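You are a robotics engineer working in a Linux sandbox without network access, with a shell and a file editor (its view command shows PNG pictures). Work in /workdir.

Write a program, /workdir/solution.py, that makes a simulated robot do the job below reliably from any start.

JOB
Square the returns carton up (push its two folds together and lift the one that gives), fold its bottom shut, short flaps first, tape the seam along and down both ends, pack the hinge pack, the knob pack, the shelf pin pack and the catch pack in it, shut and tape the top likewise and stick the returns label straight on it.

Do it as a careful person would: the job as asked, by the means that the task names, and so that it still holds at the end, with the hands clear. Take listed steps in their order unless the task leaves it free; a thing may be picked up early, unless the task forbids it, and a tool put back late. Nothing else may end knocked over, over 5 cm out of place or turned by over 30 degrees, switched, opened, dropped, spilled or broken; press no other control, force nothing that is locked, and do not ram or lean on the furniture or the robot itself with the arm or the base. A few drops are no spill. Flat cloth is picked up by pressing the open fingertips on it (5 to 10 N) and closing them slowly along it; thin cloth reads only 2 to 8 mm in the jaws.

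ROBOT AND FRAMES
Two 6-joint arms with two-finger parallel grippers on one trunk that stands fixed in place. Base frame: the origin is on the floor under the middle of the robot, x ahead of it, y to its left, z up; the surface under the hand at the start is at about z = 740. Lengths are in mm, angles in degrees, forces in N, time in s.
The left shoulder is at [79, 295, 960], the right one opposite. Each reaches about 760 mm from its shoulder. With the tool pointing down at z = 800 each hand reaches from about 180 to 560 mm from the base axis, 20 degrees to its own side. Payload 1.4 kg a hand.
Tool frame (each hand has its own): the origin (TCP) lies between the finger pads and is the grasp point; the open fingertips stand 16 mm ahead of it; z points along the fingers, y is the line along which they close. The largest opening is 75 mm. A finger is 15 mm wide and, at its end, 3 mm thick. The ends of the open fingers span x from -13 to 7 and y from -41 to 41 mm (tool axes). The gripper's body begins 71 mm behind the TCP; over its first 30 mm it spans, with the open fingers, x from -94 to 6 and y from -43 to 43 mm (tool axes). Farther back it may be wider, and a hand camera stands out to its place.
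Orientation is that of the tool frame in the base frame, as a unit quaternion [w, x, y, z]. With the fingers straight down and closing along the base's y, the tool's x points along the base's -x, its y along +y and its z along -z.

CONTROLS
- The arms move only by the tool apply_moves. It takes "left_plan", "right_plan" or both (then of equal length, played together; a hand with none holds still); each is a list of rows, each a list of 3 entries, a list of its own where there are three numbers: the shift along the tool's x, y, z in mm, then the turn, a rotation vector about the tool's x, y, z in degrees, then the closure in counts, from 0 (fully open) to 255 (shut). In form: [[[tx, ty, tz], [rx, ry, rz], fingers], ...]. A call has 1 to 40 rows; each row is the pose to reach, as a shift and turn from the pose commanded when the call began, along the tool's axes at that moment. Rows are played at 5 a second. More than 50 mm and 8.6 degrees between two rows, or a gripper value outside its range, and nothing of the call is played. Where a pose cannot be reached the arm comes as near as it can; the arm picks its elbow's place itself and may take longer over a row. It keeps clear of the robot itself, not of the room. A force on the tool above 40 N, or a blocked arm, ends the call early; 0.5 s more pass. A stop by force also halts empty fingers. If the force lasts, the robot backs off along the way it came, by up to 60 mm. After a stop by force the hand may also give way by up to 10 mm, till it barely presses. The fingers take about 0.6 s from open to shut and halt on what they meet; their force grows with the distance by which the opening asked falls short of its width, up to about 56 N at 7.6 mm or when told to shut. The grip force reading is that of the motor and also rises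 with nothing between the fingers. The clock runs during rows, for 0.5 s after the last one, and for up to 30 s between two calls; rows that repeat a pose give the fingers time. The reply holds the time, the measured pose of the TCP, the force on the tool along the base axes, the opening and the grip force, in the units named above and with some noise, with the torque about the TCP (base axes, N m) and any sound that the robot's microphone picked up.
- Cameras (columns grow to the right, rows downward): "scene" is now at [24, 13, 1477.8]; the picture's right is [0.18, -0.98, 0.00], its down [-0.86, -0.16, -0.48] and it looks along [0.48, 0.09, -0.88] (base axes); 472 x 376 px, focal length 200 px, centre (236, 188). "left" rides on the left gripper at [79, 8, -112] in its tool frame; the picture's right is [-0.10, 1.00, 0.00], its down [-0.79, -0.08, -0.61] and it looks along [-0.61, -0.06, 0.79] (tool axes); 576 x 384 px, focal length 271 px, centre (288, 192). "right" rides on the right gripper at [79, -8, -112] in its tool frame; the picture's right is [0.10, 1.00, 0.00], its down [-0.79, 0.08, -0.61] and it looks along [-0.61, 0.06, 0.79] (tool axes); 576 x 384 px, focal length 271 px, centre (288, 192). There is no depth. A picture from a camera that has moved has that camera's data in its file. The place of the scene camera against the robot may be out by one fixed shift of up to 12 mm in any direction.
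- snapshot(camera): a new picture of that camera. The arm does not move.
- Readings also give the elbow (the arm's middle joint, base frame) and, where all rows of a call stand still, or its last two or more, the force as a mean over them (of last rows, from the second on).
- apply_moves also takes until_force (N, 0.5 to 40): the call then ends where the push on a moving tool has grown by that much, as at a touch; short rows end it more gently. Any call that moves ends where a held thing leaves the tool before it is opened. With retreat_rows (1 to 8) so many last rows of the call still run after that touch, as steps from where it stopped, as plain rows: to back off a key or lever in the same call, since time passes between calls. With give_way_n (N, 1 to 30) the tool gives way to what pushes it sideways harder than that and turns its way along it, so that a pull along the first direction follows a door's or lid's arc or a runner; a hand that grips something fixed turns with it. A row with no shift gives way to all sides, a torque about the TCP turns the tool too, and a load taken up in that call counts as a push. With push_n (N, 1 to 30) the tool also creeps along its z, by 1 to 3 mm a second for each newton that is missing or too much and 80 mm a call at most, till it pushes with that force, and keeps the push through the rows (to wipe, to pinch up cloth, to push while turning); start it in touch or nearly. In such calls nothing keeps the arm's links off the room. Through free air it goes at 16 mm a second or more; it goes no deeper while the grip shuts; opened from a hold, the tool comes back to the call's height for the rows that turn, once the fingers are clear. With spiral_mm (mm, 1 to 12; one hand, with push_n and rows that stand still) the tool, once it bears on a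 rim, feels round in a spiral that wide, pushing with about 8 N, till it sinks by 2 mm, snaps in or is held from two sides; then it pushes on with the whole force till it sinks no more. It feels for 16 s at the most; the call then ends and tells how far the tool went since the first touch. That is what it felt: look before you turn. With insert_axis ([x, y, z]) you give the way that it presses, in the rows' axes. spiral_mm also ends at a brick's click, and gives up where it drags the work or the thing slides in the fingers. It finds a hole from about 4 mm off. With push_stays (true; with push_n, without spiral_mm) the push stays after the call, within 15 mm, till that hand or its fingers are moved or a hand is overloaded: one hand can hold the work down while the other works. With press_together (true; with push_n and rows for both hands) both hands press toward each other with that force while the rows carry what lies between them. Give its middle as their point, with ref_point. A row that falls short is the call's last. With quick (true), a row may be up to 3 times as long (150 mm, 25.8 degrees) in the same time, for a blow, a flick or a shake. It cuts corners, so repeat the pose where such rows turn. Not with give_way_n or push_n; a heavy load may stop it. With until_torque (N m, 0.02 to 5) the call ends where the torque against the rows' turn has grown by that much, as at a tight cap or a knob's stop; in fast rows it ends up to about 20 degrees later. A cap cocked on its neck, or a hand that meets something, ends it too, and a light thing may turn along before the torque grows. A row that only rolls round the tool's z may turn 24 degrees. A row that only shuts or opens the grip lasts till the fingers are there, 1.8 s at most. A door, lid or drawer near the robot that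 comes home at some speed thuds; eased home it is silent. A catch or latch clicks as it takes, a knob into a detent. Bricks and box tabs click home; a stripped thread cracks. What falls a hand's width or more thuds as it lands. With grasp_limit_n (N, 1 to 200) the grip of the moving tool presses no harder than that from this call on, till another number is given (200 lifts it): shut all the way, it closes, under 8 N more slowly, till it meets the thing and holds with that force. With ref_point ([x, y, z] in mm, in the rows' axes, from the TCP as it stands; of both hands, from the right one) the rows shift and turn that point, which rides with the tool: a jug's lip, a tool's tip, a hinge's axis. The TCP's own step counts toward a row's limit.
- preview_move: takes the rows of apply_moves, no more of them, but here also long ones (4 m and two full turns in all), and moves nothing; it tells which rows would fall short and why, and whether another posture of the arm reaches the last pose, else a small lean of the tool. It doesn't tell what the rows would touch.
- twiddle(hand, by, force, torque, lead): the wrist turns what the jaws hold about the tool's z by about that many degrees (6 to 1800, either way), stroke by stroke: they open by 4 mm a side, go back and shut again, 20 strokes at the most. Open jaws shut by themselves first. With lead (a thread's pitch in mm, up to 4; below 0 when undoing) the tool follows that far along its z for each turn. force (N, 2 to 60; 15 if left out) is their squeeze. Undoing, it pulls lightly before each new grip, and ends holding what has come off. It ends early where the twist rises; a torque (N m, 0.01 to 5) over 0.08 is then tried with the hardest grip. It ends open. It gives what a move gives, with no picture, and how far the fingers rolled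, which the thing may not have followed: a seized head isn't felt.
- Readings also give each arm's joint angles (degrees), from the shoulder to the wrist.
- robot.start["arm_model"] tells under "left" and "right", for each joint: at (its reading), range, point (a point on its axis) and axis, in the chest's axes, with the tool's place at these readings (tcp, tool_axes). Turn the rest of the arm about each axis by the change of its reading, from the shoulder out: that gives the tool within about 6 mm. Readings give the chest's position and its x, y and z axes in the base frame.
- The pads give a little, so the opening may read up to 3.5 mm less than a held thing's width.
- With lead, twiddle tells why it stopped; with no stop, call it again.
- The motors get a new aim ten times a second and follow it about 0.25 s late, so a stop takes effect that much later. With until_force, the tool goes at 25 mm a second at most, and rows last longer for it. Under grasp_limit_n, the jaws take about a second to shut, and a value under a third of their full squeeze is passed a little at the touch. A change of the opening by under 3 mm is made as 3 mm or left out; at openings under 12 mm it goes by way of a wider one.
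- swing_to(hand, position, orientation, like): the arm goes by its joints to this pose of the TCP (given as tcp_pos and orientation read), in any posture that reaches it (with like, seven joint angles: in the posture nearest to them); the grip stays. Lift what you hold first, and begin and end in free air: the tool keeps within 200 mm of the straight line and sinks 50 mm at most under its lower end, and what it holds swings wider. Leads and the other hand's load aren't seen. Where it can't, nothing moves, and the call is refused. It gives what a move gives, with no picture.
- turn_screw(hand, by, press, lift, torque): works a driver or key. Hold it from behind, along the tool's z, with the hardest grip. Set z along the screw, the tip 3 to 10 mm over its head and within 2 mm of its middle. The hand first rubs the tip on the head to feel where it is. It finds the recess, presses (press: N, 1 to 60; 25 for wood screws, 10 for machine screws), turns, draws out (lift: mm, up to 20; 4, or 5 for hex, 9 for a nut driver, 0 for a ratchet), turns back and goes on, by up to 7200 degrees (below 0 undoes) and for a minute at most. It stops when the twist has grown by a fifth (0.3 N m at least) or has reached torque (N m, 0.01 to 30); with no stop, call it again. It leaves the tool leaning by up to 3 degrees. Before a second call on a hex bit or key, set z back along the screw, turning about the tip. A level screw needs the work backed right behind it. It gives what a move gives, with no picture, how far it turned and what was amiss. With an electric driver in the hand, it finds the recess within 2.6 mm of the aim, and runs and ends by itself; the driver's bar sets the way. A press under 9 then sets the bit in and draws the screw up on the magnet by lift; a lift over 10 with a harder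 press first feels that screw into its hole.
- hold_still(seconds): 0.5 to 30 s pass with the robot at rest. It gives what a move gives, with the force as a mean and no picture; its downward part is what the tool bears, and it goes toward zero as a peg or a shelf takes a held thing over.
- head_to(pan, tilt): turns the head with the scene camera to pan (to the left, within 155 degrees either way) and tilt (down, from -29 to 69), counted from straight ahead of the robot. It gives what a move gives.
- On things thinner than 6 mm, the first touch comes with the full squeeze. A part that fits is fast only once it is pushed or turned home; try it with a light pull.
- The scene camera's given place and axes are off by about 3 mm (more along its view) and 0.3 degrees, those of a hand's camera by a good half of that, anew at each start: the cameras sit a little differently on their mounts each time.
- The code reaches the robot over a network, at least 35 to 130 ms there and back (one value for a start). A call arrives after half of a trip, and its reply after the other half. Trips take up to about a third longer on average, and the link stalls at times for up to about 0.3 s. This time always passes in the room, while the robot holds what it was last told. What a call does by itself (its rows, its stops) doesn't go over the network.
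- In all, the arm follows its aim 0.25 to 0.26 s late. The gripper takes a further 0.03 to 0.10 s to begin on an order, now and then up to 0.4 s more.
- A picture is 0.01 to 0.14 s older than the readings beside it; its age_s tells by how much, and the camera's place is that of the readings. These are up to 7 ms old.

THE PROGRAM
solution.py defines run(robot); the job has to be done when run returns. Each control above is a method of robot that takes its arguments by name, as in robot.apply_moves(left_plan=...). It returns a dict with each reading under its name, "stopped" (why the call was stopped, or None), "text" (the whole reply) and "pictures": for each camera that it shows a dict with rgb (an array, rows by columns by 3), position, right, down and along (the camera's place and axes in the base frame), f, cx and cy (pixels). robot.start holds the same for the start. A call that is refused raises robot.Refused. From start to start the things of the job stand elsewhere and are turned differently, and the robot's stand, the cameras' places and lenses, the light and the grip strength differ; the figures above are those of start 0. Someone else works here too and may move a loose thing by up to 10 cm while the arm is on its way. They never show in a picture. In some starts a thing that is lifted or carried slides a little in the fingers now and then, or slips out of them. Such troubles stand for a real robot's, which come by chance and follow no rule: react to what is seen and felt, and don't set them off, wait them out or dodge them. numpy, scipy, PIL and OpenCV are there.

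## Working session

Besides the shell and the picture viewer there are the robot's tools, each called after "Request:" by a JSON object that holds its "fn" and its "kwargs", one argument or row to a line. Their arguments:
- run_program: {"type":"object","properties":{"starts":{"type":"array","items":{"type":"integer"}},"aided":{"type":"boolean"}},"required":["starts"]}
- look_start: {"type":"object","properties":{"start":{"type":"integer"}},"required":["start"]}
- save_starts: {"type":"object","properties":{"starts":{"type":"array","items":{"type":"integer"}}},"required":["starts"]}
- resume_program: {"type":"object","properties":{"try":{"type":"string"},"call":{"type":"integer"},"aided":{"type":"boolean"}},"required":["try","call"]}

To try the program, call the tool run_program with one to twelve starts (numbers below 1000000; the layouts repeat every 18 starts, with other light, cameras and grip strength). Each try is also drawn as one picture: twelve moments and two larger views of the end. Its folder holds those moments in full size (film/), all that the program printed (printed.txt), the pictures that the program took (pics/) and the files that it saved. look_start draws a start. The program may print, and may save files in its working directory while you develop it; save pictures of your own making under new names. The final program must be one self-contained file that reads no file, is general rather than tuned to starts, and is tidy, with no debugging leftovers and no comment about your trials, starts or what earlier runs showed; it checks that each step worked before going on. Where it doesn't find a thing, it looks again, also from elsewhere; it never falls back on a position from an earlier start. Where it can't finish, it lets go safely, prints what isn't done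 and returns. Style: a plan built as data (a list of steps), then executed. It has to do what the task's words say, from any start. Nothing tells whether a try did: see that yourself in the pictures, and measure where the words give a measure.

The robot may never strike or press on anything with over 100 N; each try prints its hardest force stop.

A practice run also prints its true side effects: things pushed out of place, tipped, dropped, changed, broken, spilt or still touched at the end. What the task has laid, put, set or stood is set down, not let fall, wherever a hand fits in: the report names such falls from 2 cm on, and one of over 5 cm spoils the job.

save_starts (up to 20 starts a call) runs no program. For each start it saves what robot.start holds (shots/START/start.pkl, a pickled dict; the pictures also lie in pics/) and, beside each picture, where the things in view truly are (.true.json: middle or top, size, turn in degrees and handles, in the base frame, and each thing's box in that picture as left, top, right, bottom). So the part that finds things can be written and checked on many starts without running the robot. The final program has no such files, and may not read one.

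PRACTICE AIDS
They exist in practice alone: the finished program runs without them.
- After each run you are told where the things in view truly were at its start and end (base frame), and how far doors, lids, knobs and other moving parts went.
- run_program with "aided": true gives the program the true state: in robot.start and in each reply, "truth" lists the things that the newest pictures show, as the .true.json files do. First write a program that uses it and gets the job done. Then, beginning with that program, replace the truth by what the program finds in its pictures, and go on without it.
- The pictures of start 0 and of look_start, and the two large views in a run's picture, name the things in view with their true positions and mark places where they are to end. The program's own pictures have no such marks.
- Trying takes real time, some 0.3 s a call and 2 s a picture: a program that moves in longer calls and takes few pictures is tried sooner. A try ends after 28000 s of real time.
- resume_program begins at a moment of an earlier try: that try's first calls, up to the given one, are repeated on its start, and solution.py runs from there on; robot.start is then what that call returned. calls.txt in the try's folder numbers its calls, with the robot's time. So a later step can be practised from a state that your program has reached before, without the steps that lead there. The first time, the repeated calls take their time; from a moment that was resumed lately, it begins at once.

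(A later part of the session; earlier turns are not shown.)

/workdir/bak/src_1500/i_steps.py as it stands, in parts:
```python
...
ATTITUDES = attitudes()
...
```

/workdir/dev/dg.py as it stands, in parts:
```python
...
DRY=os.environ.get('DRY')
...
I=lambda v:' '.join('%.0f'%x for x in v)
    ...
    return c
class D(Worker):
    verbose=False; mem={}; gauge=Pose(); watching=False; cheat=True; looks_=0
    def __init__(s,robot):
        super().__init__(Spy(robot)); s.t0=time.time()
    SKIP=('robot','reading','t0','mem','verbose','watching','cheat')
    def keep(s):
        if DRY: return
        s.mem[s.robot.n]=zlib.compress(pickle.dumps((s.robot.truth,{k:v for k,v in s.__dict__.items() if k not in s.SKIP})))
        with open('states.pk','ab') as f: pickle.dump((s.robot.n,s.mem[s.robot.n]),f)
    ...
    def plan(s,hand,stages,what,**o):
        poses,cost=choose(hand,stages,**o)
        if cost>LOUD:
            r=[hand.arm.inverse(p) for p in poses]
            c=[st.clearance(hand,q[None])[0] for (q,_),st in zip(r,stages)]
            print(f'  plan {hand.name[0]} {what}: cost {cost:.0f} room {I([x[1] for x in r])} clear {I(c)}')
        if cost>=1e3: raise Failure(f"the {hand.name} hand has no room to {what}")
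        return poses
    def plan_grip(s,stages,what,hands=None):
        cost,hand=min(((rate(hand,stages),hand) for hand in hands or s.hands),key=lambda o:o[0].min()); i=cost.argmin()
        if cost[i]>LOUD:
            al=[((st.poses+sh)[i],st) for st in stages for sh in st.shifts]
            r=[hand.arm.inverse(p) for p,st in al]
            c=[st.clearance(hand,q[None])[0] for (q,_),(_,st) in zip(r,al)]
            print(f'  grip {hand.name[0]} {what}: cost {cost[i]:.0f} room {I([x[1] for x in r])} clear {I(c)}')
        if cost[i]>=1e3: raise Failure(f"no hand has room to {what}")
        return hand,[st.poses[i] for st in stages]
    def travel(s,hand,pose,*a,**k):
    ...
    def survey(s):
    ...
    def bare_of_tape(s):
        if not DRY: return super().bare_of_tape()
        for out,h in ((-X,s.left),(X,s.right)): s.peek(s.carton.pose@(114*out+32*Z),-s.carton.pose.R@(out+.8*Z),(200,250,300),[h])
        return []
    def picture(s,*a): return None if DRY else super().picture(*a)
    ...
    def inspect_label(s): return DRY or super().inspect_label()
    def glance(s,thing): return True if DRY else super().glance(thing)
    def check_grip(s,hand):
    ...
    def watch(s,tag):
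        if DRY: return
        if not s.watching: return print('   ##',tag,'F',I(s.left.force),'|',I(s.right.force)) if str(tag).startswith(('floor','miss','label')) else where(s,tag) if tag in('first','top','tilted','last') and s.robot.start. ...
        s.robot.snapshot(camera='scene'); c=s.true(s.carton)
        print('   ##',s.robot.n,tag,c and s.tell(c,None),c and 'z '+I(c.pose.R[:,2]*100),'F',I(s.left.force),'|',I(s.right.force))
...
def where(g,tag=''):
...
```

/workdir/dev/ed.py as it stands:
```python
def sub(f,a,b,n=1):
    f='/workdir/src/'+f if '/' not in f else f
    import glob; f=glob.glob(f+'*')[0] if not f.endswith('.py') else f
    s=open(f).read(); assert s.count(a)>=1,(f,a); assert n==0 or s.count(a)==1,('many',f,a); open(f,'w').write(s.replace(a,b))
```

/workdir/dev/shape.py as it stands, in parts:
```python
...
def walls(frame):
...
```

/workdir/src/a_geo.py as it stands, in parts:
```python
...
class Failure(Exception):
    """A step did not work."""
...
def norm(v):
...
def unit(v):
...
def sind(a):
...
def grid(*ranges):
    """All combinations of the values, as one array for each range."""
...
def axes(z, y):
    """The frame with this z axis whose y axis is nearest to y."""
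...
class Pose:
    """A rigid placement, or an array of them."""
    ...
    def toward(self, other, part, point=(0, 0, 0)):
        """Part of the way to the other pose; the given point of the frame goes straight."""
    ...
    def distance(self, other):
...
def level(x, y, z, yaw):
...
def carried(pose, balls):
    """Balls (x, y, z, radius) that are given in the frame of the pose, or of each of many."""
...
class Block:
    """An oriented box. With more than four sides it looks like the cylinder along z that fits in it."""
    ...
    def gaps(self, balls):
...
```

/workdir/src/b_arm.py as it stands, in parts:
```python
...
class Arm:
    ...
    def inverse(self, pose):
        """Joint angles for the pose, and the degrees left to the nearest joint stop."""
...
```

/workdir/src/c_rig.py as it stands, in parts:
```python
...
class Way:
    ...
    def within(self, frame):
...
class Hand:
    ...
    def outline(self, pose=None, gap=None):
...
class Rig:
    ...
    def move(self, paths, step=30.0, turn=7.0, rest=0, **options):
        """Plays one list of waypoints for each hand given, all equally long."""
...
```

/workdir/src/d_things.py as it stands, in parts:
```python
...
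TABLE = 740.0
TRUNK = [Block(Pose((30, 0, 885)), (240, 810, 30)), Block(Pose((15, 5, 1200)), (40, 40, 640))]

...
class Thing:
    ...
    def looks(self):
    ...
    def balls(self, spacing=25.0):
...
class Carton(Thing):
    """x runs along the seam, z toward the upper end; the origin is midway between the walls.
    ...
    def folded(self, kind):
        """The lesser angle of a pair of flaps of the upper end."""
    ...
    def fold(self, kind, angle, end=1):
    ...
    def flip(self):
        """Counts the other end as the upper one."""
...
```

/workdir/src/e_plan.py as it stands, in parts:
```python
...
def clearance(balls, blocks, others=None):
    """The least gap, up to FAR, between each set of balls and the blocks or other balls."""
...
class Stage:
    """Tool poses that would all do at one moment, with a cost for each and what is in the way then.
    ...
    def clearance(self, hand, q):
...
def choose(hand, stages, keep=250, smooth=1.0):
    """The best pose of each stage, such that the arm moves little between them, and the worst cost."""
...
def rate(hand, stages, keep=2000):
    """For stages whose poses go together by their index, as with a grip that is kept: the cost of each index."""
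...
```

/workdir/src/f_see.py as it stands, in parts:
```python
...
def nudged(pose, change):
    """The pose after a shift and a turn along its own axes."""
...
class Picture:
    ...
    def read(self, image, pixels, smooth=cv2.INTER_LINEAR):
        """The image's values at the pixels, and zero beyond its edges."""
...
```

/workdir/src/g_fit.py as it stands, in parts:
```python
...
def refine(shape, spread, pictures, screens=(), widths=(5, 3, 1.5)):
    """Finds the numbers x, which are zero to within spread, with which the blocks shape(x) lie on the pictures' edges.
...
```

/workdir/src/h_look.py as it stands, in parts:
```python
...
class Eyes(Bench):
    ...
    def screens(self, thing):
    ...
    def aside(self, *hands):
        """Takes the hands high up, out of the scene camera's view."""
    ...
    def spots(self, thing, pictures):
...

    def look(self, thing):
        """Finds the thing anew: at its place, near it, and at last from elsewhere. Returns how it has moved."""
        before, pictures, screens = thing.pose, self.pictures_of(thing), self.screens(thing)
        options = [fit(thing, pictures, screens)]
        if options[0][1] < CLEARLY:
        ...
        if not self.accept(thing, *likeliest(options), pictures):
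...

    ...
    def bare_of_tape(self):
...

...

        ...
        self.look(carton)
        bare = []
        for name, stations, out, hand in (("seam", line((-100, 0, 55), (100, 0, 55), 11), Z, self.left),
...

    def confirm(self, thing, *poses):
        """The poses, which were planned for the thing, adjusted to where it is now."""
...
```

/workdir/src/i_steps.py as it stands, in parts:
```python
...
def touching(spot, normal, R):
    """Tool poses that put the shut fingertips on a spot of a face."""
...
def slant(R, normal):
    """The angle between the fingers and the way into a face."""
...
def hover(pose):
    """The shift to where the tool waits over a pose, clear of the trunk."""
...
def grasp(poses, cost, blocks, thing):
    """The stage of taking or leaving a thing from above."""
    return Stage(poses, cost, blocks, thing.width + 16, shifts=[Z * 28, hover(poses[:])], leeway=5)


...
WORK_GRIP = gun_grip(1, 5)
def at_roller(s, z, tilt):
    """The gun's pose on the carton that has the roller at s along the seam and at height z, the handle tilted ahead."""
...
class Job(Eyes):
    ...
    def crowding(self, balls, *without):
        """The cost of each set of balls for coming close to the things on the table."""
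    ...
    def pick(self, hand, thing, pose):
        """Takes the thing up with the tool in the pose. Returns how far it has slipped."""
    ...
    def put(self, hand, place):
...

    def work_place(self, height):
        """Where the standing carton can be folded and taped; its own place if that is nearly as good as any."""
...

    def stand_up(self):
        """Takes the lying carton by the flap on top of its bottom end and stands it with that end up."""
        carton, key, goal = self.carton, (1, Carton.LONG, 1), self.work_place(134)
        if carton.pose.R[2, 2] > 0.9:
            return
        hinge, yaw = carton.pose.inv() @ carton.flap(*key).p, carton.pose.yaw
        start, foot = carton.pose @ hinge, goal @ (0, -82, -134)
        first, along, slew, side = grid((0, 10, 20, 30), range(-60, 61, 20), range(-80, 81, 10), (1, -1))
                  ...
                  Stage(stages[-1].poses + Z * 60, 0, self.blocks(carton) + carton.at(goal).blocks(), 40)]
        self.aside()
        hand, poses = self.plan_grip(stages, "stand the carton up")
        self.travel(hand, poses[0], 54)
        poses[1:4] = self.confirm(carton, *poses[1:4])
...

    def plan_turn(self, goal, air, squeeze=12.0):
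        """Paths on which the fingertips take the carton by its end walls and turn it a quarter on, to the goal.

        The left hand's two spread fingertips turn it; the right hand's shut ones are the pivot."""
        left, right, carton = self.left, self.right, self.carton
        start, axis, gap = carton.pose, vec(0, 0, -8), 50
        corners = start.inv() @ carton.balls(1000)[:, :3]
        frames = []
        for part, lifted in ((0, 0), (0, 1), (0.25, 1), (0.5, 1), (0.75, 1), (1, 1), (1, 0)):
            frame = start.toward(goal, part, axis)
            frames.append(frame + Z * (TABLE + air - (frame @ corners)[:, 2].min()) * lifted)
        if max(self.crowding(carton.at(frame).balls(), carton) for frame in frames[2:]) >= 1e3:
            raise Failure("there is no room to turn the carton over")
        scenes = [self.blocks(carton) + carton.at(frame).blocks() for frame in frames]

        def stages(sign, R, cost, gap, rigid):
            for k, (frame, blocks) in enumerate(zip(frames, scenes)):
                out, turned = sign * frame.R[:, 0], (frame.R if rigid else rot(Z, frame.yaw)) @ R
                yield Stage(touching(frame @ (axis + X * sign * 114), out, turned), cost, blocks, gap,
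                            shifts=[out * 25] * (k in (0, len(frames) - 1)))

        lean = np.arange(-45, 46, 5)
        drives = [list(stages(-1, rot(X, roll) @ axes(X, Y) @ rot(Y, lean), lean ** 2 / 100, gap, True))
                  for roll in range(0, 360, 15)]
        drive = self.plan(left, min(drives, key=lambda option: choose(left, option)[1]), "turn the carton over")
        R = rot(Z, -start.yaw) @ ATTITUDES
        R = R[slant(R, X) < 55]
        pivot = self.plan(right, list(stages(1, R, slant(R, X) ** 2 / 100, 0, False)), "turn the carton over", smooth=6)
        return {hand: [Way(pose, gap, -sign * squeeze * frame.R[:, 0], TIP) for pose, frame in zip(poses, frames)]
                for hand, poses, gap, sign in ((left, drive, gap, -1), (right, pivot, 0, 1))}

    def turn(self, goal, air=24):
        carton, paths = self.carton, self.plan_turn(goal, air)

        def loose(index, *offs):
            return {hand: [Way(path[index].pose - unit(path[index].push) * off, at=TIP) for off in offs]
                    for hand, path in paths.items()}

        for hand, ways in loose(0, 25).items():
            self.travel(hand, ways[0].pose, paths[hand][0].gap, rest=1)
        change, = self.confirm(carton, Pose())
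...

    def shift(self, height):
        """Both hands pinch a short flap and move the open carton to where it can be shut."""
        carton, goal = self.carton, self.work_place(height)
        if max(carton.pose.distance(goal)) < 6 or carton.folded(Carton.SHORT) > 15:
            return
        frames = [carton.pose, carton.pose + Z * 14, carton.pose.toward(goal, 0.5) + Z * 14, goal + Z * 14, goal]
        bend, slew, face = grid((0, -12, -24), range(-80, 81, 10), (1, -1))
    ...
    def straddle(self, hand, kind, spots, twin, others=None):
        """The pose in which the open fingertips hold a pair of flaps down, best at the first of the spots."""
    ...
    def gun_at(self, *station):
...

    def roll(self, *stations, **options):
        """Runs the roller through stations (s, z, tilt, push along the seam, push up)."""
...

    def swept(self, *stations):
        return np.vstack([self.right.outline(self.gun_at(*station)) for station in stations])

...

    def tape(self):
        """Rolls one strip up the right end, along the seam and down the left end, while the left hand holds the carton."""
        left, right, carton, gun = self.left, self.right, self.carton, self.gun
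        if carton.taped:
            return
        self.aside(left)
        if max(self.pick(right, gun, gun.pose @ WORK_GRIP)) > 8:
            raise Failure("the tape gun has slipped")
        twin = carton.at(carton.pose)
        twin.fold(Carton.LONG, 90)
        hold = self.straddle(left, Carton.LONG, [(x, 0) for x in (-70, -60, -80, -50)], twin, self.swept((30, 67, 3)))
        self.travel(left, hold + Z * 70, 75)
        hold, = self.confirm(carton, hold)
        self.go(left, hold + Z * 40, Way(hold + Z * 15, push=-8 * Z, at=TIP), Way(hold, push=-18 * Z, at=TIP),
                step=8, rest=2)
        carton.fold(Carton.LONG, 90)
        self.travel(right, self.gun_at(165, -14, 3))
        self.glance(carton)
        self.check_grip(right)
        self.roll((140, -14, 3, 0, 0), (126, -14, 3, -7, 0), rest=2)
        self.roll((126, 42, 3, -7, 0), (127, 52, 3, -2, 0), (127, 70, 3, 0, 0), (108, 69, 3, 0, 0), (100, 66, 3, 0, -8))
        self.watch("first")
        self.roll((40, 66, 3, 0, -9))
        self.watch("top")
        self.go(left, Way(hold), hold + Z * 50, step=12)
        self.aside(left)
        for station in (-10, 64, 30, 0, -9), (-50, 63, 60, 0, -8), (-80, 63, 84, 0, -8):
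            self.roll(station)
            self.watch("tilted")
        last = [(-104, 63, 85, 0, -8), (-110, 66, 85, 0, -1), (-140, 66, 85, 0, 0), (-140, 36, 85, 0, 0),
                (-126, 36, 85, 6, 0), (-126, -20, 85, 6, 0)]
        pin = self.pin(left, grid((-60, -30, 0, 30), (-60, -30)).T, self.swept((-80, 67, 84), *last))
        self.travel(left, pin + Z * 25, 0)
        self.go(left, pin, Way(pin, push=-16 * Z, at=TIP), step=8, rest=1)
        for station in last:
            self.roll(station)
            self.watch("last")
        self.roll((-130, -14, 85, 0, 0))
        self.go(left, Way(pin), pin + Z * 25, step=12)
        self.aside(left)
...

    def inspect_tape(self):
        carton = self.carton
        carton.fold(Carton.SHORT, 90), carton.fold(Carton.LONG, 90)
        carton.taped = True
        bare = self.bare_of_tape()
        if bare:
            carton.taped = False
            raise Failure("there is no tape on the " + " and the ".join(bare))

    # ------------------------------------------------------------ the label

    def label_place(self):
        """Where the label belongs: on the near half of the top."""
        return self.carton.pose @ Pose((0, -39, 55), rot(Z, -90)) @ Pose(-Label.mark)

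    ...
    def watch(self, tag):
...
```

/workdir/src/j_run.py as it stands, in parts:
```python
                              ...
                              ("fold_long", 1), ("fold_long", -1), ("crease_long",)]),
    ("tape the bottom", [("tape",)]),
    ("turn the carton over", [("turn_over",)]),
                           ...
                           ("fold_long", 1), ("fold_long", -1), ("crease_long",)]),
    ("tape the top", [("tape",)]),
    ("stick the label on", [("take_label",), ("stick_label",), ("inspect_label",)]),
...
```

```bash
cd /workdir; python3 - <<'EOF'
import sys,re; sys.path.insert(0,'dev')
from ed import sub
s=open('src/i_steps.py').read()
def between(a,b,new):
    global s
    i=s.index(a); j=s.index(b,i); s=s[:i]+new+s[j:]
between('    def work_place(self','    def stand_up(','''    def work_place(self, height, bother=15):
        """Where the standing carton can be folded and taped. Moving it there costs bother."""
        now = self.carton.pose
        x, y, yaw = np.column_stack([(*now.p[:2], now.yaw), grid(range(400, 451, 10), range(-220, -99, 10), range(-94, -69, 4))])
        places = level(x, y, TABLE + height, yaw)
        cost = (x - 430) ** 2 / 100 + (y + 122) ** 2 / 300 + (yaw + 85) ** 2 / 20
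        cost[0] += -bother if now.R[2, 2] > 0.9 else 1e3
        cost += self.crowding(carried(places, box((0, 15, 40 - height / 2), (260, 220, 80 + height)).balls(30)), self.carton)
        stations = (165, -14, 3), (126, 65, 3), (-10, 64, 30), (-80, 63, 84), (-126, -20, 85), (-175, 10, 40)
        stages = [Stage(places @ at_roller(*station) @ WORK_GRIP, cost / 6, self.blocks(self.carton, self.table), 20,
                        shifts=[-18 * X], load=self.gun.at(WORK_GRIP.inv()).balls(40)) for station in stations]
        return places[rate(self.right, stages).argmin()]

''')
s=s.replace('''    def stand_up(self):
        """Takes the lying carton by the flap on top of its bottom end and stands it with that end up."""
        carton, key, goal = self.carton, (1, Carton.LONG, 1), self.work_place(134)
        if carton.pose.R[2, 2] > 0.9:
            return
''','''    def stand_up(self, goal=None):
        """Takes the lying carton by the flap on top of its near end and stands it at the goal with that end up."""
        carton, key, goal = self.carton, (1, Carton.LONG, 1), goal or self.work_place(134)
        if carton.pose.R[2, 2] > 0.9:
            return
''').replace('goal @ (0, -82, -134)','goal @ (0, -82, TABLE - goal.p[2])')
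between('    def plan_turn(','    def shift(','''    def plan_turn(self, goal, air, squeeze=12.0):
        """The carton's poses on its way to the goal, and the paths of the fingertips that hold it by its end walls.

        The left hand's two spread fingertips turn it; the right hand's shut ones are the pivot."""
        left, right, carton = self.left, self.right, self.carton
        start, axis, gap = carton.pose, vec(0, 0, -4), 50
        corners = start.inv() @ carton.balls(1000)[:, :3]
        frames = [start.toward(goal, part, axis) for part in np.linspace(0, 1, 9)]
        frames = [start, *[frame + Z * (TABLE + air - (frame @ corners)[:, 2].min()) for frame in frames], goal]
        if max(self.crowding(carton.at(frame).balls(), carton) for frame in frames[3:]) >= 1e3:
            raise Failure("there is no room to turn the carton")
        scenes = [self.blocks(carton) + carton.at(frame).blocks() for frame in frames]

        def stages(sign, R, cost, gap, rigid):
            for k, (frame, blocks) in enumerate(zip(frames, scenes)):
                out, turned = sign * frame.R[:, 0], (frame.R if rigid else rot(Z, frame.yaw)) @ R
                yield Stage(touching(frame @ (axis + X * sign * 114), out, turned), cost, blocks, gap,
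                            shifts=[out * 25] * (k in (0, len(frames) - 1)))

        lean = np.arange(-45, 46, 5)
        drives = [list(stages(-1, rot(X, roll) @ axes(X, Y) @ rot(Y, lean), lean ** 2 / 100 + 10 * sind(roll) ** 2, gap, True))
                  for roll in range(0, 360, 15)]
        drive = self.plan(left, min(drives, key=lambda option: choose(left, option)[1]), "turn the carton", smooth=3)
        R = rot(Z, -start.yaw) @ ATTITUDES
        R = R[slant(R, X) < 55]
        pivot = self.plan(right, list(stages(1, R, slant(R, X) ** 2 / 100, 0, False)), "turn the carton", smooth=12)
        return frames, {hand: [Way(pose, gap, -sign * squeeze * frame.R[:, 0], TIP) for pose, frame in zip(poses, frames)]
                        for hand, poses, gap, sign in ((left, drive, gap, -1), (right, pivot, 0, 1))}

    def turn(self, goal, air=20):
        """Takes the carton to the goal between the hands, and lets go at once if it does not come along."""
        carton, (frames, paths) = self.carton, self.plan_turn(goal, air)

        def loose(index, *offs):
            return {hand: [Way(path[index].pose - unit(path[index].push) * off, at=TIP) for off in offs]
                    for hand, path in paths.items()}

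        for hand, ways in loose(0, 25).items():
            self.travel(hand, ways[0].pose, paths[hand][0].gap, rest=1)
        change, = self.confirm(carton, Pose())
        paths = {hand: [way.within(change) for way in path] for hand, path in paths.items()}
        carton.guesses = [carton.at(carton.pose), carton.at(goal), carton.at(goal + X * 100)]
        self.move(loose(0, 10), rest=2)
        self.move({hand: loose(0, 0)[hand] + path[:1] for hand, path in paths.items()}, step=6, rest=2)
        for k in range(1, len(frames)):
            self.move({hand: path[k:k + 1] for hand, path in paths.items()}, step=10, turn=5, rest=1)
            if not self.follows(carton.at(change @ frames[k])):
                break
        self.move(loose(k, 0, 25), step=12, rest=1)
        carton.pose = change @ goal
        if k < len(frames) - 1:
            self.aside()
        self.look(carton)
        if carton.pose.distance(goal)[1] > 60:
            raise Failure("the carton has not turned")

    def turn_over(self):
        """Lays the carton on its side, and stands it up again on its taped bottom."""
        carton = self.carton
        if carton.taped and carton.pose.R[2, 2] > 0.5:
            self.turn(level(410, -180, TABLE + 84, -86) @ Pose(R=rot(X, -90)))
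        if carton.taped:
            carton.flip()
        self.stand_up(level(385, -230, TABLE + 55, -88))

''')
s=s.replace('''        carton, goal = self.carton, self.work_place(height)
        if max(carton.pose.distance(goal)) < 6 or carton.folded(Carton.SHORT) > 15:
            return
''','''        carton, folded = self.carton, self.carton.folded(Carton.SHORT) > 15
        goal = self.work_place(height, 30 if folded else 15)
        if max(carton.pose.distance(goal)) < 6 or carton.taped:
            return
        if folded:
            return self.turn(goal, air=10)
''').replace('"""Both hands pinch a short flap and move the open carton to where it can be shut."""','"""Moves the carton to where it can be shut: by its short flaps, as long as these stand up."""')
between('    def roll(self','    def swept(','''    def roll(self, *stations):
        """Runs the roller through stations (s, z, tilt, push along the seam, push up), and sees that it gets to each."""
        hand, bias = self.right, np.zeros(3)
        at = hand.grip.inv() @ Gun.ROLLER
        for s, z, tilt, along, up in stations:
            pose, push = self.gun_at(s, z, tilt), self.carton.pose.R @ vec(along, 0, up)
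            free = np.eye(3) - np.outer(push, push) / (push @ push + 1e-9)
            for _ in range(4):
                self.go(hand, Way(pose + free @ bias, 0, push, at), step=9, turn=4, rest=1)
                lag = free @ (pose @ at - hand.pose() @ at)
                self.watch("roll")
                bias = free @ bias + 0.7 * lag * min(1, 15 / (norm(lag) + 1e-9))
                if norm(lag) < 8:
                    break
            if norm(lag) > 16:
                raise Failure("the tape gun is stuck")

''')
between('    def tape(self','    def inspect_tape(','''    def tape(self):
        """Rolls one strip up the right end, along the seam and down the left end, while the left hand holds the carton."""
        left, right, carton, gun = self.left, self.right, self.carton, self.gun
        if carton.taped:
            return
        self.aside(left)
        if max(self.pick(right, gun, gun.pose @ WORK_GRIP)) > 8:
            raise Failure("the tape gun has slipped")
        twin = carton.at(carton.pose)
        twin.fold(Carton.LONG, 90)
        hold = self.straddle(left, Carton.LONG, [(x, 0) for x in (-70, -60, -80, -50)], twin, self.swept((30, 67, 3)))
        self.travel(left, hold + Z * 70, 75)
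        hold, = self.confirm(carton, hold)
        self.go(left, hold + Z * 40, Way(hold + Z * 15, push=-8 * Z, at=TIP), Way(hold, push=-18 * Z, at=TIP),
                step=8, rest=2)
        carton.fold(Carton.LONG, 90)
        self.travel(right, self.gun_at(165, -14, 3))
        self.glance(carton)
        self.check_grip(right)
        self.roll((140, -14, 3, 0, 0), (126, -14, 3, -7, 0), (126, 42, 3, -7, 0), (128, 70, 3, -1, 0), (108, 69, 3, 0, 0),
                  (100, 66, 3, 0, -8), (40, 66, 3, 0, -9))
        self.go(left, Way(hold), hold + Z * 50, step=12)
        self.aside(left)
        self.roll((-10, 64, 30, 0, -9), (-50, 63, 60, 0, -8), (-80, 63, 84, 0, -8))
        last = [(-104, 63, 85, 0, -8), (-110, 66, 85, 0, -1), (-140, 66, 85, 0, 0), (-140, 36, 85, 0, 0),
                (-126, 36, 85, 6, 0), (-126, -20, 85, 6, 0)]
        pin = self.pin(left, grid((-90, -60, -30, 0, 30, 60, 90), (-66, -45, 66)).T, self.swept((-80, 67, 84), *last))
        self.travel(left, pin + Z * 25, 0)
        self.go(left, pin, Way(pin, push=-16 * Z, at=TIP), step=8, rest=1)
        self.roll(*last)
        self.go(right, self.gun_at(-130, -14, 85), step=9, rest=1)
        self.go(left, Way(pin), pin + Z * 25, step=12)
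        self.aside(left)
        self.go(right, *[self.gun_at(*station) for station in ((-140, -14, 55), (-175, 10, 40), (-175, 100, 30))],
                step=15, turn=6, rest=1)
        self.put(right, gun.rest)
        self.inspect_tape()

''')
between('    def inspect_tape(','    # ------------------------------------------------------------ the label','''    def inspect_tape(self):
        carton = self.carton
        carton.fold(Carton.SHORT, 90), carton.fold(Carton.LONG, 90)
        self.aside()
        with contextlib.suppress(Moved):
            self.look(carton)
        carton.fold(Carton.SHORT, 90), carton.fold(Carton.LONG, 90)
        bare = self.bare_of_tape()
        if bare:
            raise Failure("there is no tape on the " + " and the ".join(bare))
        carton.taped = True

''')
open('src/i_steps.py','w').write(s)
sub('h_','''        self.aside()
        self.look(carton)
        bare = []''','''        bare = []''')
sub('h_','''    def look(self, thing):''','''    def follows(self, thing):
        """Whether the scene camera sees the thing about so, whichever way it is tilted."""
        x, share, _ = refine(lambda x: thing.at(nudged(thing.pose, x)).looks(), (6, 6, 6, 4, 3, 3), [self.picture("scene")],
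                             self.screens(self.carton), (8, 5, 3, 1.5))
        self.watch(f"follows {share:.2f} {np.round(x)}")
        return share > 0.5

    def look(self, thing):''')
sub('j_','("tape the bottom", [("tape",)])','("tape the bottom", [("shift", 134), ("tape",)])')
sub('j_','("tape the top", [("tape",)])','("tape the top", [("shift", 55), ("tape",)])')
sub('d_','TRUNK = [Block(Pose((30, 0, 885)), (240, 810, 30)),','TRUNK = [Block(Pose((36, 0, 885)), (252, 810, 42)),')
sub('i_','shifts=[Z * 28, hover(poses[:])], leeway=5)','shifts=[Z * 28, Z * 14 + hover(poses[:]) / 2, hover(poses[:])], leeway=5)')
sub('/workdir/dev/dg.py',"startswith(('floor','miss','label')) else where(s,tag) if tag in('first','top','tilted','last')","startswith(('floor','miss','label','follows')) else where(s,tag) if tag=='roll'")
sub('/workdir/dev/dg.py',"    def glance(s,thing)","    def follows(s,thing): return True if DRY else super().follows(thing)\n    def glance(s,thing)")
sub('/workdir/dev/dg.py',"        if not DRY: return super().bare_of_tape()\n","        if not DRY: return super().bare_of_tape()\n")
EOF
cat dr | head -60; time LOUD=70 ./drall
```

```text
#!/usr/bin/env python3
# dry run of solution.py: perfect tracking; prints reach warnings
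import os,sys,pickle,tempfile
os.environ['DRY']='1'; sys.path[:0]=['/workdir/dev','/workdir']
from dg import *
import lay
LEAF={6:(819,-231,-90),13:(757,-68,-89)}
class Dry:
    class Refused(Exception): pass
    def __init__(s,n=5):
        s.n=n; s.start=pickle.load(open(f'/workdir/shots/{n}/start.pkl','rb')); T={**lay.load(n),**pickle.load(open(f'/workdir/sv/{n}/truth.pk','rb'))}
        if 'carton leaflet' not in T: T['carton leaflet']=dict(name='carton leaflet',centre=(*LEAF[n][:2],873),yaw=LEAF[n][2])
        s.start['truth']=list(T.values()); s.r=dict(s.start); s.r['text']=''; s.r['stopped']=None; s.r['truth']=None; s.width={h:0 for h in HANDS}
        s.cmd={h:Arm(h).forward(np.delete(np.array(s.r[h+'_joint angles']),2)) for h in HANDS}
    def set(s,h): s.r[h.name+'_joint angles']=list(np.insert(h.q,2,0)); s.r[h.name+'_finger_gap']=h.gap; s.cmd[h.name]=h.sent
    def apply_moves(s,**kw):
        for h in HANDS:
            if h+'_plan' in kw:
                p,r,c=kw[h+'_plan'][-1]; s.cmd[h]=s.cmd[h]@Pose(p,from_rotvec(r)); n=len(kw[h+'_plan'])
                s.r[h+'_joint angles']=list(np.insert(Arm(h).inverse(s.cmd[h])[0],2,0)); s.r[h+'_finger_gap']=max(s.width[h],round(75*(1-c/255),1))
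        s.r['clock']+=n/5+.6
        return dict(s.r)
    def hold_still(s,**kw): return dict(s.r)
    head_to=snapshot=hold_still
if __name__=='__main__':
    import solution
    os.chdir(tempfile.mkdtemp())
    for n in sys.argv[1:] or [5]: print('#### layout',n); solution.run(Dry(int(n)))

 0 slide 423 -204 -96 aside END 111 57 done 
 1 slide 423 -204 -96 aside END 111 57 done 
 2 slide 423 -204 -96 aside END 111 57 done 
 3 slide 423 -204 -96 aside END 111 57 done 
 4 slide 423 -204 -96 aside END 111 57 done 
 5 slide 423 -204 -96 aside END 111 57 done 
 6 slide 423 -204 -96 aside END 111 57 done 
 7 slide 423 -204 -96 aside END 111 57 done 
 8 slide 423 -204 -96 aside END 111 57 done 
 9 slide 423 -204 -96 aside END 111 57 done 
 10 slide 423 -204 -96 aside END 111 57 done 
 11 slide 423 -204 -96 aside END 111 57 done 
 12 slide 423 -204 -96 aside END 111 57 done 
 13 slide 423 -204 -96 aside END 111 57 done 
 14 slide 423 -204 -96 aside END 111 57 done 
 15 slide 423 -204 -96 aside END 111 57 done 
 16 slide 423 -204 -96 aside END 111 57 done 
 17 slide 423 -204 -96 aside END 111 57 done 
real	0m13.244s
user	0m24.649s
sys	0m0.961s
```

```bash
cd /workdir; ./mk - 0 0 99; (time LOUD=70 ./drall) 2>&1 | cut -c1-330
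```

```text
 0 park_gun 350 -660 20 slide 410 -200 -90  grip l stand the carton up: cost 1109 room 7 10 21 37 51 33 32 31 22 5 clear 0 0 7 7 7 7 7 7 7 4 stand it bottom up: no hand has room to stand the carton up free_hands END 43 112 NOT DONE stand it bottom up 
 1 park_gun 350 -660 20 slide 390 -250 -90  grip l stand the carton up: cost 1115 room 9 12 22 37 53 33 32 30 29 18 clear -2 0 22 18 18 18 18 18 18 20 stand it bottom up: no hand has room to stand the carton up free_hands END 43 110 NOT DONE stand it bottom up 
 2 park_gun 350 -660 20 slide 400 -200 -90  grip l stand the carton up: cost 1106 room 6 9 20 35 49 34 34 32 24 10 clear 0 0 7 7 7 7 7 7 7 4 stand it bottom up: no hand has room to stand the carton up free_hands END 43 114 NOT DONE stand it bottom up 
 3 park_gun 350 -660 20 slide 380 -260 -94  grip l stand the carton up: cost 99 room 5 8 19 34 47 28 27 26 24 24 clear 2 8 18 8 8 8 8 8 8 39 stand_up 400 -160 -94 shift 134 shift 134 tape turn_over shift 55 400 -220 -94 shift 55 400 -220 795 -94  plan l hold the carton: cost 1060 room 31 clear 1 tape the top: the left hand has n
 4 park_gun 350 -660 20 slide 410 -230 -90  grip l stand the carton up: cost 94 room 3 7 18 31 46 27 27 25 24 24 clear 4 8 18 8 8 8 8 8 8 39 stand_up 450 -140 -90 shift 134 shift 134 tape turn_over shift 55 450 -220 -94 shift 55 450 -220 795 -94  plan l hold the carton: cost 1058 room 39 clear 1 tape the top: the left hand has n
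 5 park_gun 350 -660 20 slide 393 -177 -90  grip l stand the carton up: cost 2118 room 3 6 18 30 45 33 32 31 22 5 clear 0 0 7 7 7 7 7 7 7 4 stand it bottom up: no hand has room to stand the carton up free_hands END 36 90 NOT DONE stand it bottom up 
 6 park_gun 350 -660 20 slide 410 -200 -94  grip l stand the carton up: cost 1108 room 5 9 20 35 42 31 31 29 27 14 clear 10 0 22 18 18 18 18 18 18 20 stand it bottom up: no hand has room to stand the carton up free_hands END 43 112 NOT DONE stand it bottom up 
 7 park_gun 350 -660 20 slide 420 -210 -94  grip l stand the carton up: cost 73 room 4 8 20 32 36 30 29 28 26 26 clear 14 8 18 8 8 8 8 8 8 39 stand_up 440 -160 -90 shift 134 shift 134 tape turn_over shift 55 440 -210 -94 shift 55 440 -210 795 -94  plan l hold the carton: cost 1058 room 50 clear 1 tape the top: the left hand has 
 8 park_gun 350 -660 20 slide 410 -200 -94  grip l stand the carton up: cost 1108 room 5 9 20 35 42 31 31 29 27 14 clear 10 0 22 18 18 18 18 18 18 20 stand it bottom up: no hand has room to stand the carton up free_hands END 43 112 NOT DONE stand it bottom up 
 9 park_gun 350 -660 20 slide 410 -230 -98 stand_up 440 -180 -90 shift 134 shift 134 tape turn_over shift 55 440 -220 -94 shift 55 440 -220 795 -94  plan l hold the carton: cost 1058 room 42 clear 1 tape the top: the left hand has no room to hold the carton free_hands END 348 883 NOT DONE tape the top 
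 10 park_gun 350 -660 20 slide 410 -200 -94  grip l stand the carton up: cost 1103 room 7 11 21 38 44 34 34 32 24 10 clear 0 0 7 7 7 7 7 7 7 4 stand it bottom up: no hand has room to stand the carton up free_hands END 43 109 NOT DONE stand it bottom up 
 11 park_gun 350 -660 20 slide 410 -200 -94  grip l stand the carton up: cost 1108 room 5 9 20 35 42 31 31 29 27 14 clear 10 0 22 18 18 18 18 18 18 20 stand it bottom up: no hand has room to stand the carton up free_hands END 43 111 NOT DONE stand it bottom up 
 12 park_gun 350 -660 20 slide 410 -200 -94  grip l stand the carton up: cost 1103 room 7 11 21 38 44 34 34 32 24 10 clear 0 0 7 7 7 7 7 7 7 4 stand it bottom up: no hand has room to stand the carton up free_hands END 43 109 NOT DONE stand it bottom up 
 13 park_gun 350 -660 20 slide 410 -196 -92  grip l stand the carton up: cost 1109 room 7 10 21 37 47 33 32 31 22 5 clear 0 0 7 7 7 7 7 7 7 4 stand it bottom up: no hand has room to stand the carton up free_hands END 51 136 NOT DONE stand it bottom up 
 14 park_gun 350 -660 20 slide 410 -200 -94  grip l stand the carton up: cost 1108 room 5 9 20 35 42 31 31 29 27 14 clear 10 0 22 18 18 18 18 18 18 20 stand it bottom up: no hand has room to stand the carton up free_hands END 43 108 NOT DONE stand it bottom up 
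 15 park_gun 350 -660 20 slide 420 -220 -98 stand_up 450 -140 -90 shift 134 shift 134 tape turn_over shift 55 450 -220 -94 shift 55 450 -220 795 -94  plan l hold the carton: cost 1058 room 39 clear 1 tape the top: the left hand has no room to hold the carton free_hands END 328 839 NOT DONE tape the top 
 16 park_gun 350 -660 20 slide 400 -230 -90  grip l stand the carton up: cost 1102 room 7 10 21 37 51 31 31 29 27 14 clear 3 0 22 18 18 18 18 18 18 20 stand it bottom up: no hand has room to stand the carton up free_hands END 43 114 NOT DONE stand it bottom up 
 17 park_gun 350 -660 20 slide 400 -240 -94  grip l stand the carton up: cost 74 room 4 8 20 33 42 27 27 25 24 24 clear 7 8 18 8 8 8 8 8 8 39 stand_up 450 -140 -90 shift 134 shift 134 tape turn_over shift 55 440 -220 -94 shift 55 440 -220 795 -94  plan l hold the carton: cost 1058 room 42 clear 1 tape the top: the left hand has 

real	1m56.472s
user	3m38.133s
sys	0m5.134s
```

```bash
cd /workdir; python3 - <<'EOF'
import sys,re; sys.path.insert(0,'dev')
from ed import sub
sub('d_','TRUNK = [Block(Pose((36, 0, 885)), (252, 810, 42)),','TRUNK = [Block(Pose((30, 0, 885)), (240, 810, 30)),')
sub('i_','''    return Stage(poses, cost, blocks, thing.width + 16, shifts=[Z * 28, Z * 14 + hover(poses[:]) / 2, hover(poses[:])], leeway=5)''',
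'''    wide_trunk, up = Block(TRUNK[0].pose, 2 * TRUNK[0].half + 26), hover(poses[:])
    return Stage(poses, cost, blocks + [wide_trunk], thing.width + 16, shifts=[Z * 28, Z * 14 + up / 2, up], leeway=5)''')
sub('i_','''        if Stage(pose[None], 0, self.blocks(thing, self.table), gap).clearance(hand, hand.arm.inverse(pose[None])[0]) < 10:''',
'''        poses = pose + np.outer((0, 0.5, 1), hover(pose))
        if Stage(poses, 0, self.blocks(thing, self.table), gap).clearance(hand, hand.arm.inverse(poses[:])[0]).min() < 12:''')
EOF
(time LOUD=50 W=520 ./drall) 2>&1 | sed 's/park_gun 350 -660 20//; s/shift 134 shift 134//'
```

```text
 0  slide 410 -200 -90  grip l stand the carton up: cost 60 room 12 15 22 29 49 36 35 33 29 10 clear 17 6 24 13 8 8 8 7 6 40 stand_up 450 -130 -86  tape turn_over shift 55 450 -200 -90 shift 55 450 -200 795 -90 tape take_label stick_label inspect_label return_gun aside END 398 1016 done 
 1  slide 390 -250 -90  grip l stand the carton up: cost 73 room 4 7 18 32 46 29 28 27 25 25 clear 10 8 18 8 8 8 8 8 8 39 stand_up 440 -150 -90  tape  plan l turn the carton: cost 55 room 19 17 15 17 17 18 10 3 6 8 7 clear 12 16 16 16 16 16 16 7 6 6 16 turn_over shift 55 400 -220 -94 shift 55 400 -220 795 -94  plan l hold the carton: cost 1060 room 31 clear 1 tape the top: the left hand has no room to hold the carton free_hands END 329 841 NOT DONE tape the top 
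 2  slide 400 -200 -90  grip l stand the carton up: cost 81 room 10 12 17 25 45 31 30 28 26 4 clear 13 7 26 16 11 11 11 7 7 40 stand_up 440 -130 -90  tape turn_over shift 55 430 -220 -94 shift 55 430 -220 795 -94  plan l hold the carton: cost 1058 room 45 clear 1 tape the top: the left hand has no room to hold the carton free_hands END 342 876 NOT DONE tape the top 
 3  slide 380 -260 -94  grip l stand the carton up: cost 61 room 14 17 26 33 52 31 31 29 27 11 clear 8 7 26 16 11 11 11 7 7 40 stand_up 400 -160 -94  tape turn_over shift 55 400 -220 -94 shift 55 400 -220 795 -94  plan l hold the carton: cost 1060 room 31 clear 1 tape the top: the left hand has no room to hold the carton free_hands END 329 837 NOT DONE tape the top 
 4  slide 410 -230 -90  grip l stand the carton up: cost 59 room 13 16 23 30 50 34 33 31 30 16 clear 17 7 26 16 11 11 11 7 7 40 stand_up 450 -130 -86  tape turn_over shift 55 450 -200 -94 shift 55 450 -200 795 -94 tape take_label stick_label inspect_label return_gun aside END 397 1021 done 
 5  slide 393 -177 -90  grip l stand the carton up: cost 63 room 9 12 15 23 44 36 35 33 29 10 clear 6 6 24 13 8 8 8 7 6 40 stand_up 450 -130 -86  tape turn_over shift 55 440 -220 -94 shift 55 440 -220 795 -94  plan l hold the carton: cost 1058 room 42 clear 1 tape the top: the left hand has no room to hold the carton free_hands END 334 852 NOT DONE tape the top 
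 6  slide 410 -200 -94  grip l stand the carton up: cost 60 room 13 17 23 31 46 36 35 33 29 10 clear 22 6 24 13 8 8 8 7 6 40 stand_up 450 -130 -86  tape turn_over shift 55 450 -200 -94 shift 55 450 -200 795 -94 tape take_label stick_label inspect_label return_gun aside END 397 1014 done 
 7  slide 420 -210 -94  grip l stand the carton up: cost 67 room 13 17 23 31 44 33 32 30 28 8 clear 26 7 26 16 11 11 11 7 7 40 stand_up 430 -150 -90  tape turn_over shift 55 450 -200 -90 shift 55 450 -200 795 -90 tape take_label stick_label inspect_label return_gun aside END 388 995 done 
 8  slide 410 -200 -94  grip l stand the carton up: cost 60 room 13 17 23 31 46 36 35 33 29 10 clear 22 6 24 13 8 8 8 7 6 40 stand_up 450 -130 -86  tape turn_over shift 55 450 -200 -94 shift 55 450 -200 795 -94 tape take_label stick_label inspect_label return_gun aside END 397 1009 done 
 9  slide 410 -230 -98  grip l stand the carton up: cost 64 room 7 11 22 36 33 32 32 30 28 26 clear 22 8 18 8 8 8 8 8 8 39 stand_up 430 -180 -90  tape turn_over shift 55 450 -200 -90 shift 55 450 -200 795 -90 tape take_label stick_label inspect_label return_gun aside END 405 1027 done 
 10  slide 410 -200 -94  grip l stand the carton up: cost 60 room 12 16 20 28 44 31 31 29 27 13 clear 23 7 26 16 11 11 11 7 7 40 stand_up 430 -130 -90  tape turn_over  grip l move the knob pack: cost 1070 room 23 24 29 34 26 26 26 26 clear 13 -0 0 21 9 9 12 21 pack the knob pack: no hand has room to move the knob pack free_hands END 198 495 NOT DONE pack the knob pack 
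 11  slide 410 -200 -94  grip l stand the carton up: cost 60 room 13 17 23 31 46 36 35 33 29 10 clear 22 6 24 13 8 8 8 7 6 40 stand_up 450 -130 -86  tape turn_over shift 55 440 -210 -94 shift 55 440 -210 795 -94  plan l hold the carton: cost 1058 room 50 clear 1 tape the top: the left hand has no room to hold the carton free_hands END 338 865 NOT DONE tape the top 
 12  slide 410 -200 -94  grip l stand the carton up: cost 55 room 13 17 23 31 46 37 36 34 32 15 clear 22 6 24 13 8 8 8 7 6 40 stand_up 440 -140 -86  tape turn_over shift 55 440 -220 -94 shift 55 440 -220 795 -94  plan l hold the carton: cost 1058 room 42 clear 1 tape the top: the left hand has no room to hold the carton free_hands END 340 865 NOT DONE tape the top 
 13  slide 410 -196 -92  grip l stand the carton up: cost 60 room 12 15 22 29 49 36 35 33 29 10 clear 18 6 24 13 8 8 8 7 6 40 stand_up 450 -130 -86  tape turn_over shift 55 450 -210 -90 shift 55 450 -210 795 -90 tape take_label stick_label inspect_label return_gun aside END 422 1072 done 
 14  slide 410 -200 -94  grip l stand the carton up: cost 55 room 13 17 23 31 46 37 36 34 32 15 clear 22 6 24 13 8 8 8 7 6 40 stand_up 440 -140 -86  tape turn_over shift 55 450 -200 -94 shift 55 450 -200 795 -94 tape take_label stick_label inspect_label return_gun aside END 396 1012 done 
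 15  slide 420 -220 -98  grip l stand the carton up: cost 56 room 16 21 27 35 39 34 33 31 30 16 clear 26 7 26 16 11 11 11 7 7 40 stand_up 450 -130 -86  tape turn_over shift 55 450 -200 -94 shift 55 450 -200 795 -94 tape take_label stick_label inspect_label return_gun aside END 386 986 done 
 16  slide 400 -230 -90  grip l stand the carton up: cost 1097 room 10 13 22 38 54 34 33 31 27 14 clear 0 0 7 7 7 7 7 7 7 4 stand it bottom up: no hand has room to stand the carton up free_hands END 43 114 NOT DONE stand it bottom up 
 17  slide 400 -240 -94  grip l stand the carton up: cost 53 room 16 18 28 35 52 37 36 34 32 15 clear 17 6 24 13 8 8 8 7 6 40 stand_up 440 -140 -86  tape turn_over shift 55 420 -200 -94 shift 55 420 -200 795 -94 tape take_label stick_label inspect_label return_gun aside END 388 1000 done 

real	4m42.725s
user	8m45.152s
sys	0m6.431s
```

```bash
cd /workdir; python3 - <<'EOF'
import sys,re; sys.path.insert(0,'dev')
from ed import sub
sub('/workdir/dev/dg.py','''class D(Worker):''','''def why(hand,st,q):
    tool=np.vstack([hand.tool(st.gap,touching=True),st.load]); b=hand.arm.outline(q,tool); o=[(k.gaps(b).min(),'B'+I(k.pose.p)+'/'+I(2*k.half),b[k.gaps(b).argmin()],k.gaps(b).argmin()) for k in st.blocks]
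    if st.others is not None:
        d=norm(b[:,None,:3]-st.others[:,:3])-b[:,None,3]-st.others[:,3]; i,j=np.unravel_index(d.argmin(),d.shape); o.append((d.min(),'other '+I(st.others[j]),b[i],i))
    m=min(o,key=lambda t:t[0]); return f'{m[0]:.0f} {m[1]} ball {m[3]}/{len(b)} {I(m[2])}'
WHY=os.environ.get('WHY','@')
class D(Worker):''')
sub('/workdir/dev/dg.py','''        if cost>=1e3: raise Failure(f"the {hand.name} hand has no room to {what}")''','''            if WHY in what: [print('\\n      ',why(hand,st,q),'tool',I(p.p),I(p.R[:,2]*10)) for (q,_),st,p in zip(r,stages,poses)]
        if cost>=1e3: raise Failure(f"the {hand.name} hand has no room to {what}")''')
sub('/workdir/dev/dg.py','''        if cost[i]>=1e3:''','''            if WHY in what: [print('      ',why(hand,st,q),'tool',I(p.p),I(p.R[:,2]*10)) for (q,_),(p,st) in zip(r,al)]
        if cost[i]>=1e3:''')
EOF
./mk - 0 0 4; WHY=stand LOUD=30 ./dr 0 16 | cut -c1-200; ./mk - 0 0 13;  WHY="hold the carton" LOUD=20 ./dr 2 | grep -A2 "hold the carton" | cut -c1-200
```

```text
#### layout 0
= survey = park_gun 350 -660 769 20 = make_room = slide 410 -200 746 -90 = square   grip l stand the carton up: cost 60 room 12 15 22 29 49 36 35 33 29 10 clear 17 6 24 13 8 8 8 7 6 40
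       14 B30 0 885/240 810 30 ball 125/190 151 -37 914 0 tool 271 -50 906 3 -9 -2
       -2 B320 7 824/81 150 4 ball 142/190 282 7 888 0 tool 305 -50 906 3 -9 -2
       16 B318 7 833/81 150 4 ball 133/190 283 -1 925 0 tool 305 -50 947 3 -9 -2
       5 B298 7 888/81 150 4 ball 143/190 282 7 976 0 tool 309 -50 994 3 -9 -2
       -0 B273 7 958/81 150 4 ball 143/190 295 7 1037 0 tool 326 -50 1043 2 -9 -3
       -0 B386 -22 1001/81 150 4 ball 143/190 445 -18 1057 0 tool 479 -72 1047 1 -9 -3
       -0 B390 -22 978/81 150 4 ball 143/190 450 -17 1034 0 tool 484 -72 1023 1 -9 -3
       -1 B414 -20 972/81 150 4 ball 143/190 475 -16 1019 0 tool 508 -70 1007 0 -9 -3
       -2 B442 -18 964/81 150 4 ball 143/190 502 -14 1001 0 tool 534 -69 988 0 -9 -3
       47 B532 -124 968/81 216 4 ball 112/190 512 -34 1053 -1 tool 534 -69 1048 0 -9 -3
= stand_up 450 -130 874 -86 = aside END 47 133 done
#### layout 16
= survey = park_gun 350 -660 769 20 = make_room = slide 400 -230 746 -90 = square   grip l stand the carton up: cost 1097 room 10 13 22 38 54 34 33 31 27 14 clear 0 0 7 7 7 7 7 7 7 4
       -3 B310 -21 824/81 150 4 ball 174/190 318 -5 881 17 tool 263 -138 906 1 -10 -1
       -8 B306 -133 906/81 216 4 ball 161/190 277 -61 904 8 tool 297 -138 906 1 -10 -1
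       -1 B397 -21 830/98 164 4 ball 174/190 352 -5 920 17 tool 297 -138 945 1 -10 -1
       -1 B374 -21 862/98 164 4 ball 174/190 353 -5 962 17 tool 301 -138 992 1 -10 -1
       -1 B326 -21 895/98 164 4 ball 174/190 354 -5 993 17 tool 318 -138 1041 1 -10 -2
       -1 B405 -28 914/98 164 4 ball 174/190 480 -12 984 17 tool 473 -144 1044 -0 -10 -2
       -1 B408 -28 891/98 164 4 ball 174/190 484 -12 960 17 tool 478 -144 1020 -0 -10 -2
       -1 B423 -28 883/98 164 4 ball 174/190 506 -12 944 17 tool 502 -144 1004 -0 -10 -2
       -1 B440 -28 874/98 164 4 ball 174/190 530 -12 925 17 tool 528 -144 985 -0 -10 -2
       4 B440 -28 964/81 150 4 ball 174/190 530 -12 985 17 tool 528 -144 1045 -0 -10 -2
stand it bottom up: no hand has room to stand the carton up
= free_hands END 43 114 NOT DONE stand it bottom up
= crease_long = shift 55 430 -220 795 -94   plan l hold the carton: cost 1058 room 45 clear 1

       1 other 410 -93 921 0 ball 163/190 409 -99 928 8 tool 369 -145 867 -0 -6 -8
tape the top: the left hand has no room to hold the carton
= free_hands END 342 876 NOT DONE tape the top
```

```bash
cd /workdir; cat > /tmp/t1.py <<'EOF'
import os,sys; os.environ['DRY']='1'; sys.path[:0]=['/workdir/dev','/workdir']
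from dg import *
import importlib.machinery as M; dr=M.SourceFileLoader('dr','/workdir/dr').load_module()
g=D(dr.Dry(6)); g.survey(); c=g.carton; c.lean=0; c.fold(0,90); c.fold(1,90); c.fold(0,90,-1); c.fold(1,90,-1)
g.things=[g.table,c,g.gun]; g.gun.pose=level(350,-660,769,20); g.right.hold(g.gun,WORK_GRIP); g.right.gap=22
last=[(-80,67,84),(-104,63,85),(-110,66,85),(-140,66,85),(-140,36,85),(-126,36,85),(-126,-20,85)]
for x,y,yaw in [(400,-220,-94),(400,-180,-94),(400,-180,-82),(430,-220,-94),(430,-180,-90),(450,-200,-90),(430,-150,-86),(430,-150,-74),(400,-140,-80)]:
    c.pose=level(x,y,795,yaw); others=g.swept(*last); o=[]
    st=(165,-14,3),(126,65,3),(-10,64,30),(-80,63,84),(-126,-20,85),(-175,10,40)
    rooms=[g.right.arm.inverse(g.gun_at(*s))[1] for s in st]
    gaps=[clearance(g.right.outline(g.gun_at(*s)),TRUNK+g.table.blocks()) for s in st]
    for lim in (52,62,72):
        R=ATTITUDES[slant(ATTITUDES,Z)<lim]; spots=grid(range(-90,91,30),(-70,-55,66)).T
        index,spot=grid(range(len(R)),range(len(spots))).astype(int); top=np.column_stack([spots,np.full(len(spots),55)])
        stage=Stage(c.pose@touching(top[spot],Z,R[index]),slant(R[index],Z)**2/600,g.blocks(),0,others,shifts=[Z*25])
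        cost=rate(g.left,[stage],keep=20000); p=stage.poses[cost.argmin()]
        o.append('%.0f %s s%.0f'%(cost.min(),I(spots[spot[cost.argmin()]]),slant(p.R,Z)))
    print(x,y,yaw,'R room',I(rooms),'gap',I(gaps),'|',' | '.join(o))
EOF
time python3 /tmp/t1.py
```

```text
400 -220 -94 R room 10 22 34 15 13 18 gap 28 40 40 37 2 40 | 1059 -60 -55 s40 | 1059 -60 -55 s40 | 1059 -60 -55 s40
400 -180 -94 R room 7 21 30 13 11 16 gap 28 40 40 37 -7 40 | 22 0 66 s40 | 22 0 66 s40 | 22 0 66 s40
400 -180 -82 R room 16 26 32 19 16 22 gap 28 40 40 -14 -45 40 | 1 -30 -70 s30 | 1 -30 -70 s30 | 1 -30 -70 s30
430 -220 -94 R room 15 26 38 18 16 21 gap 28 40 40 40 16 40 | 1052 -60 -70 s40 | 1052 -60 -70 s40 | 1052 -60 -70 s40
430 -180 -90 R room 15 26 39 18 16 21 gap 28 40 40 40 -3 40 | 13 -30 -55 s30 | 13 -30 -55 s30 | 13 -30 -55 s30
450 -200 -90 R room 20 30 41 21 19 24 gap 28 40 40 40 11 40 | 35 -90 -55 s30 | 35 -90 -55 s30 | 35 -90 -55 s30
430 -150 -86 R room 16 28 40 19 17 22 gap 28 40 40 26 -20 40 | 1 -60 -70 s20 | 1 -60 -70 s20 | 1 -60 -70 s20
430 -150 -74 R room 27 34 35 21 20 29 gap 28 40 40 -20 -58 40 | 1 -90 -70 s20 | 1 -90 -70 s20 | 1 -90 -70 s20
400 -140 -80 R room 15 26 37 18 16 22 gap 28 40 40 -18 -54 39 | 1 -60 -70 s20 | 1 -60 -70 s20 | 1 -60 -70 s20
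real	1m43.394s
user	1m43.850s
sys	0m0.368s
```

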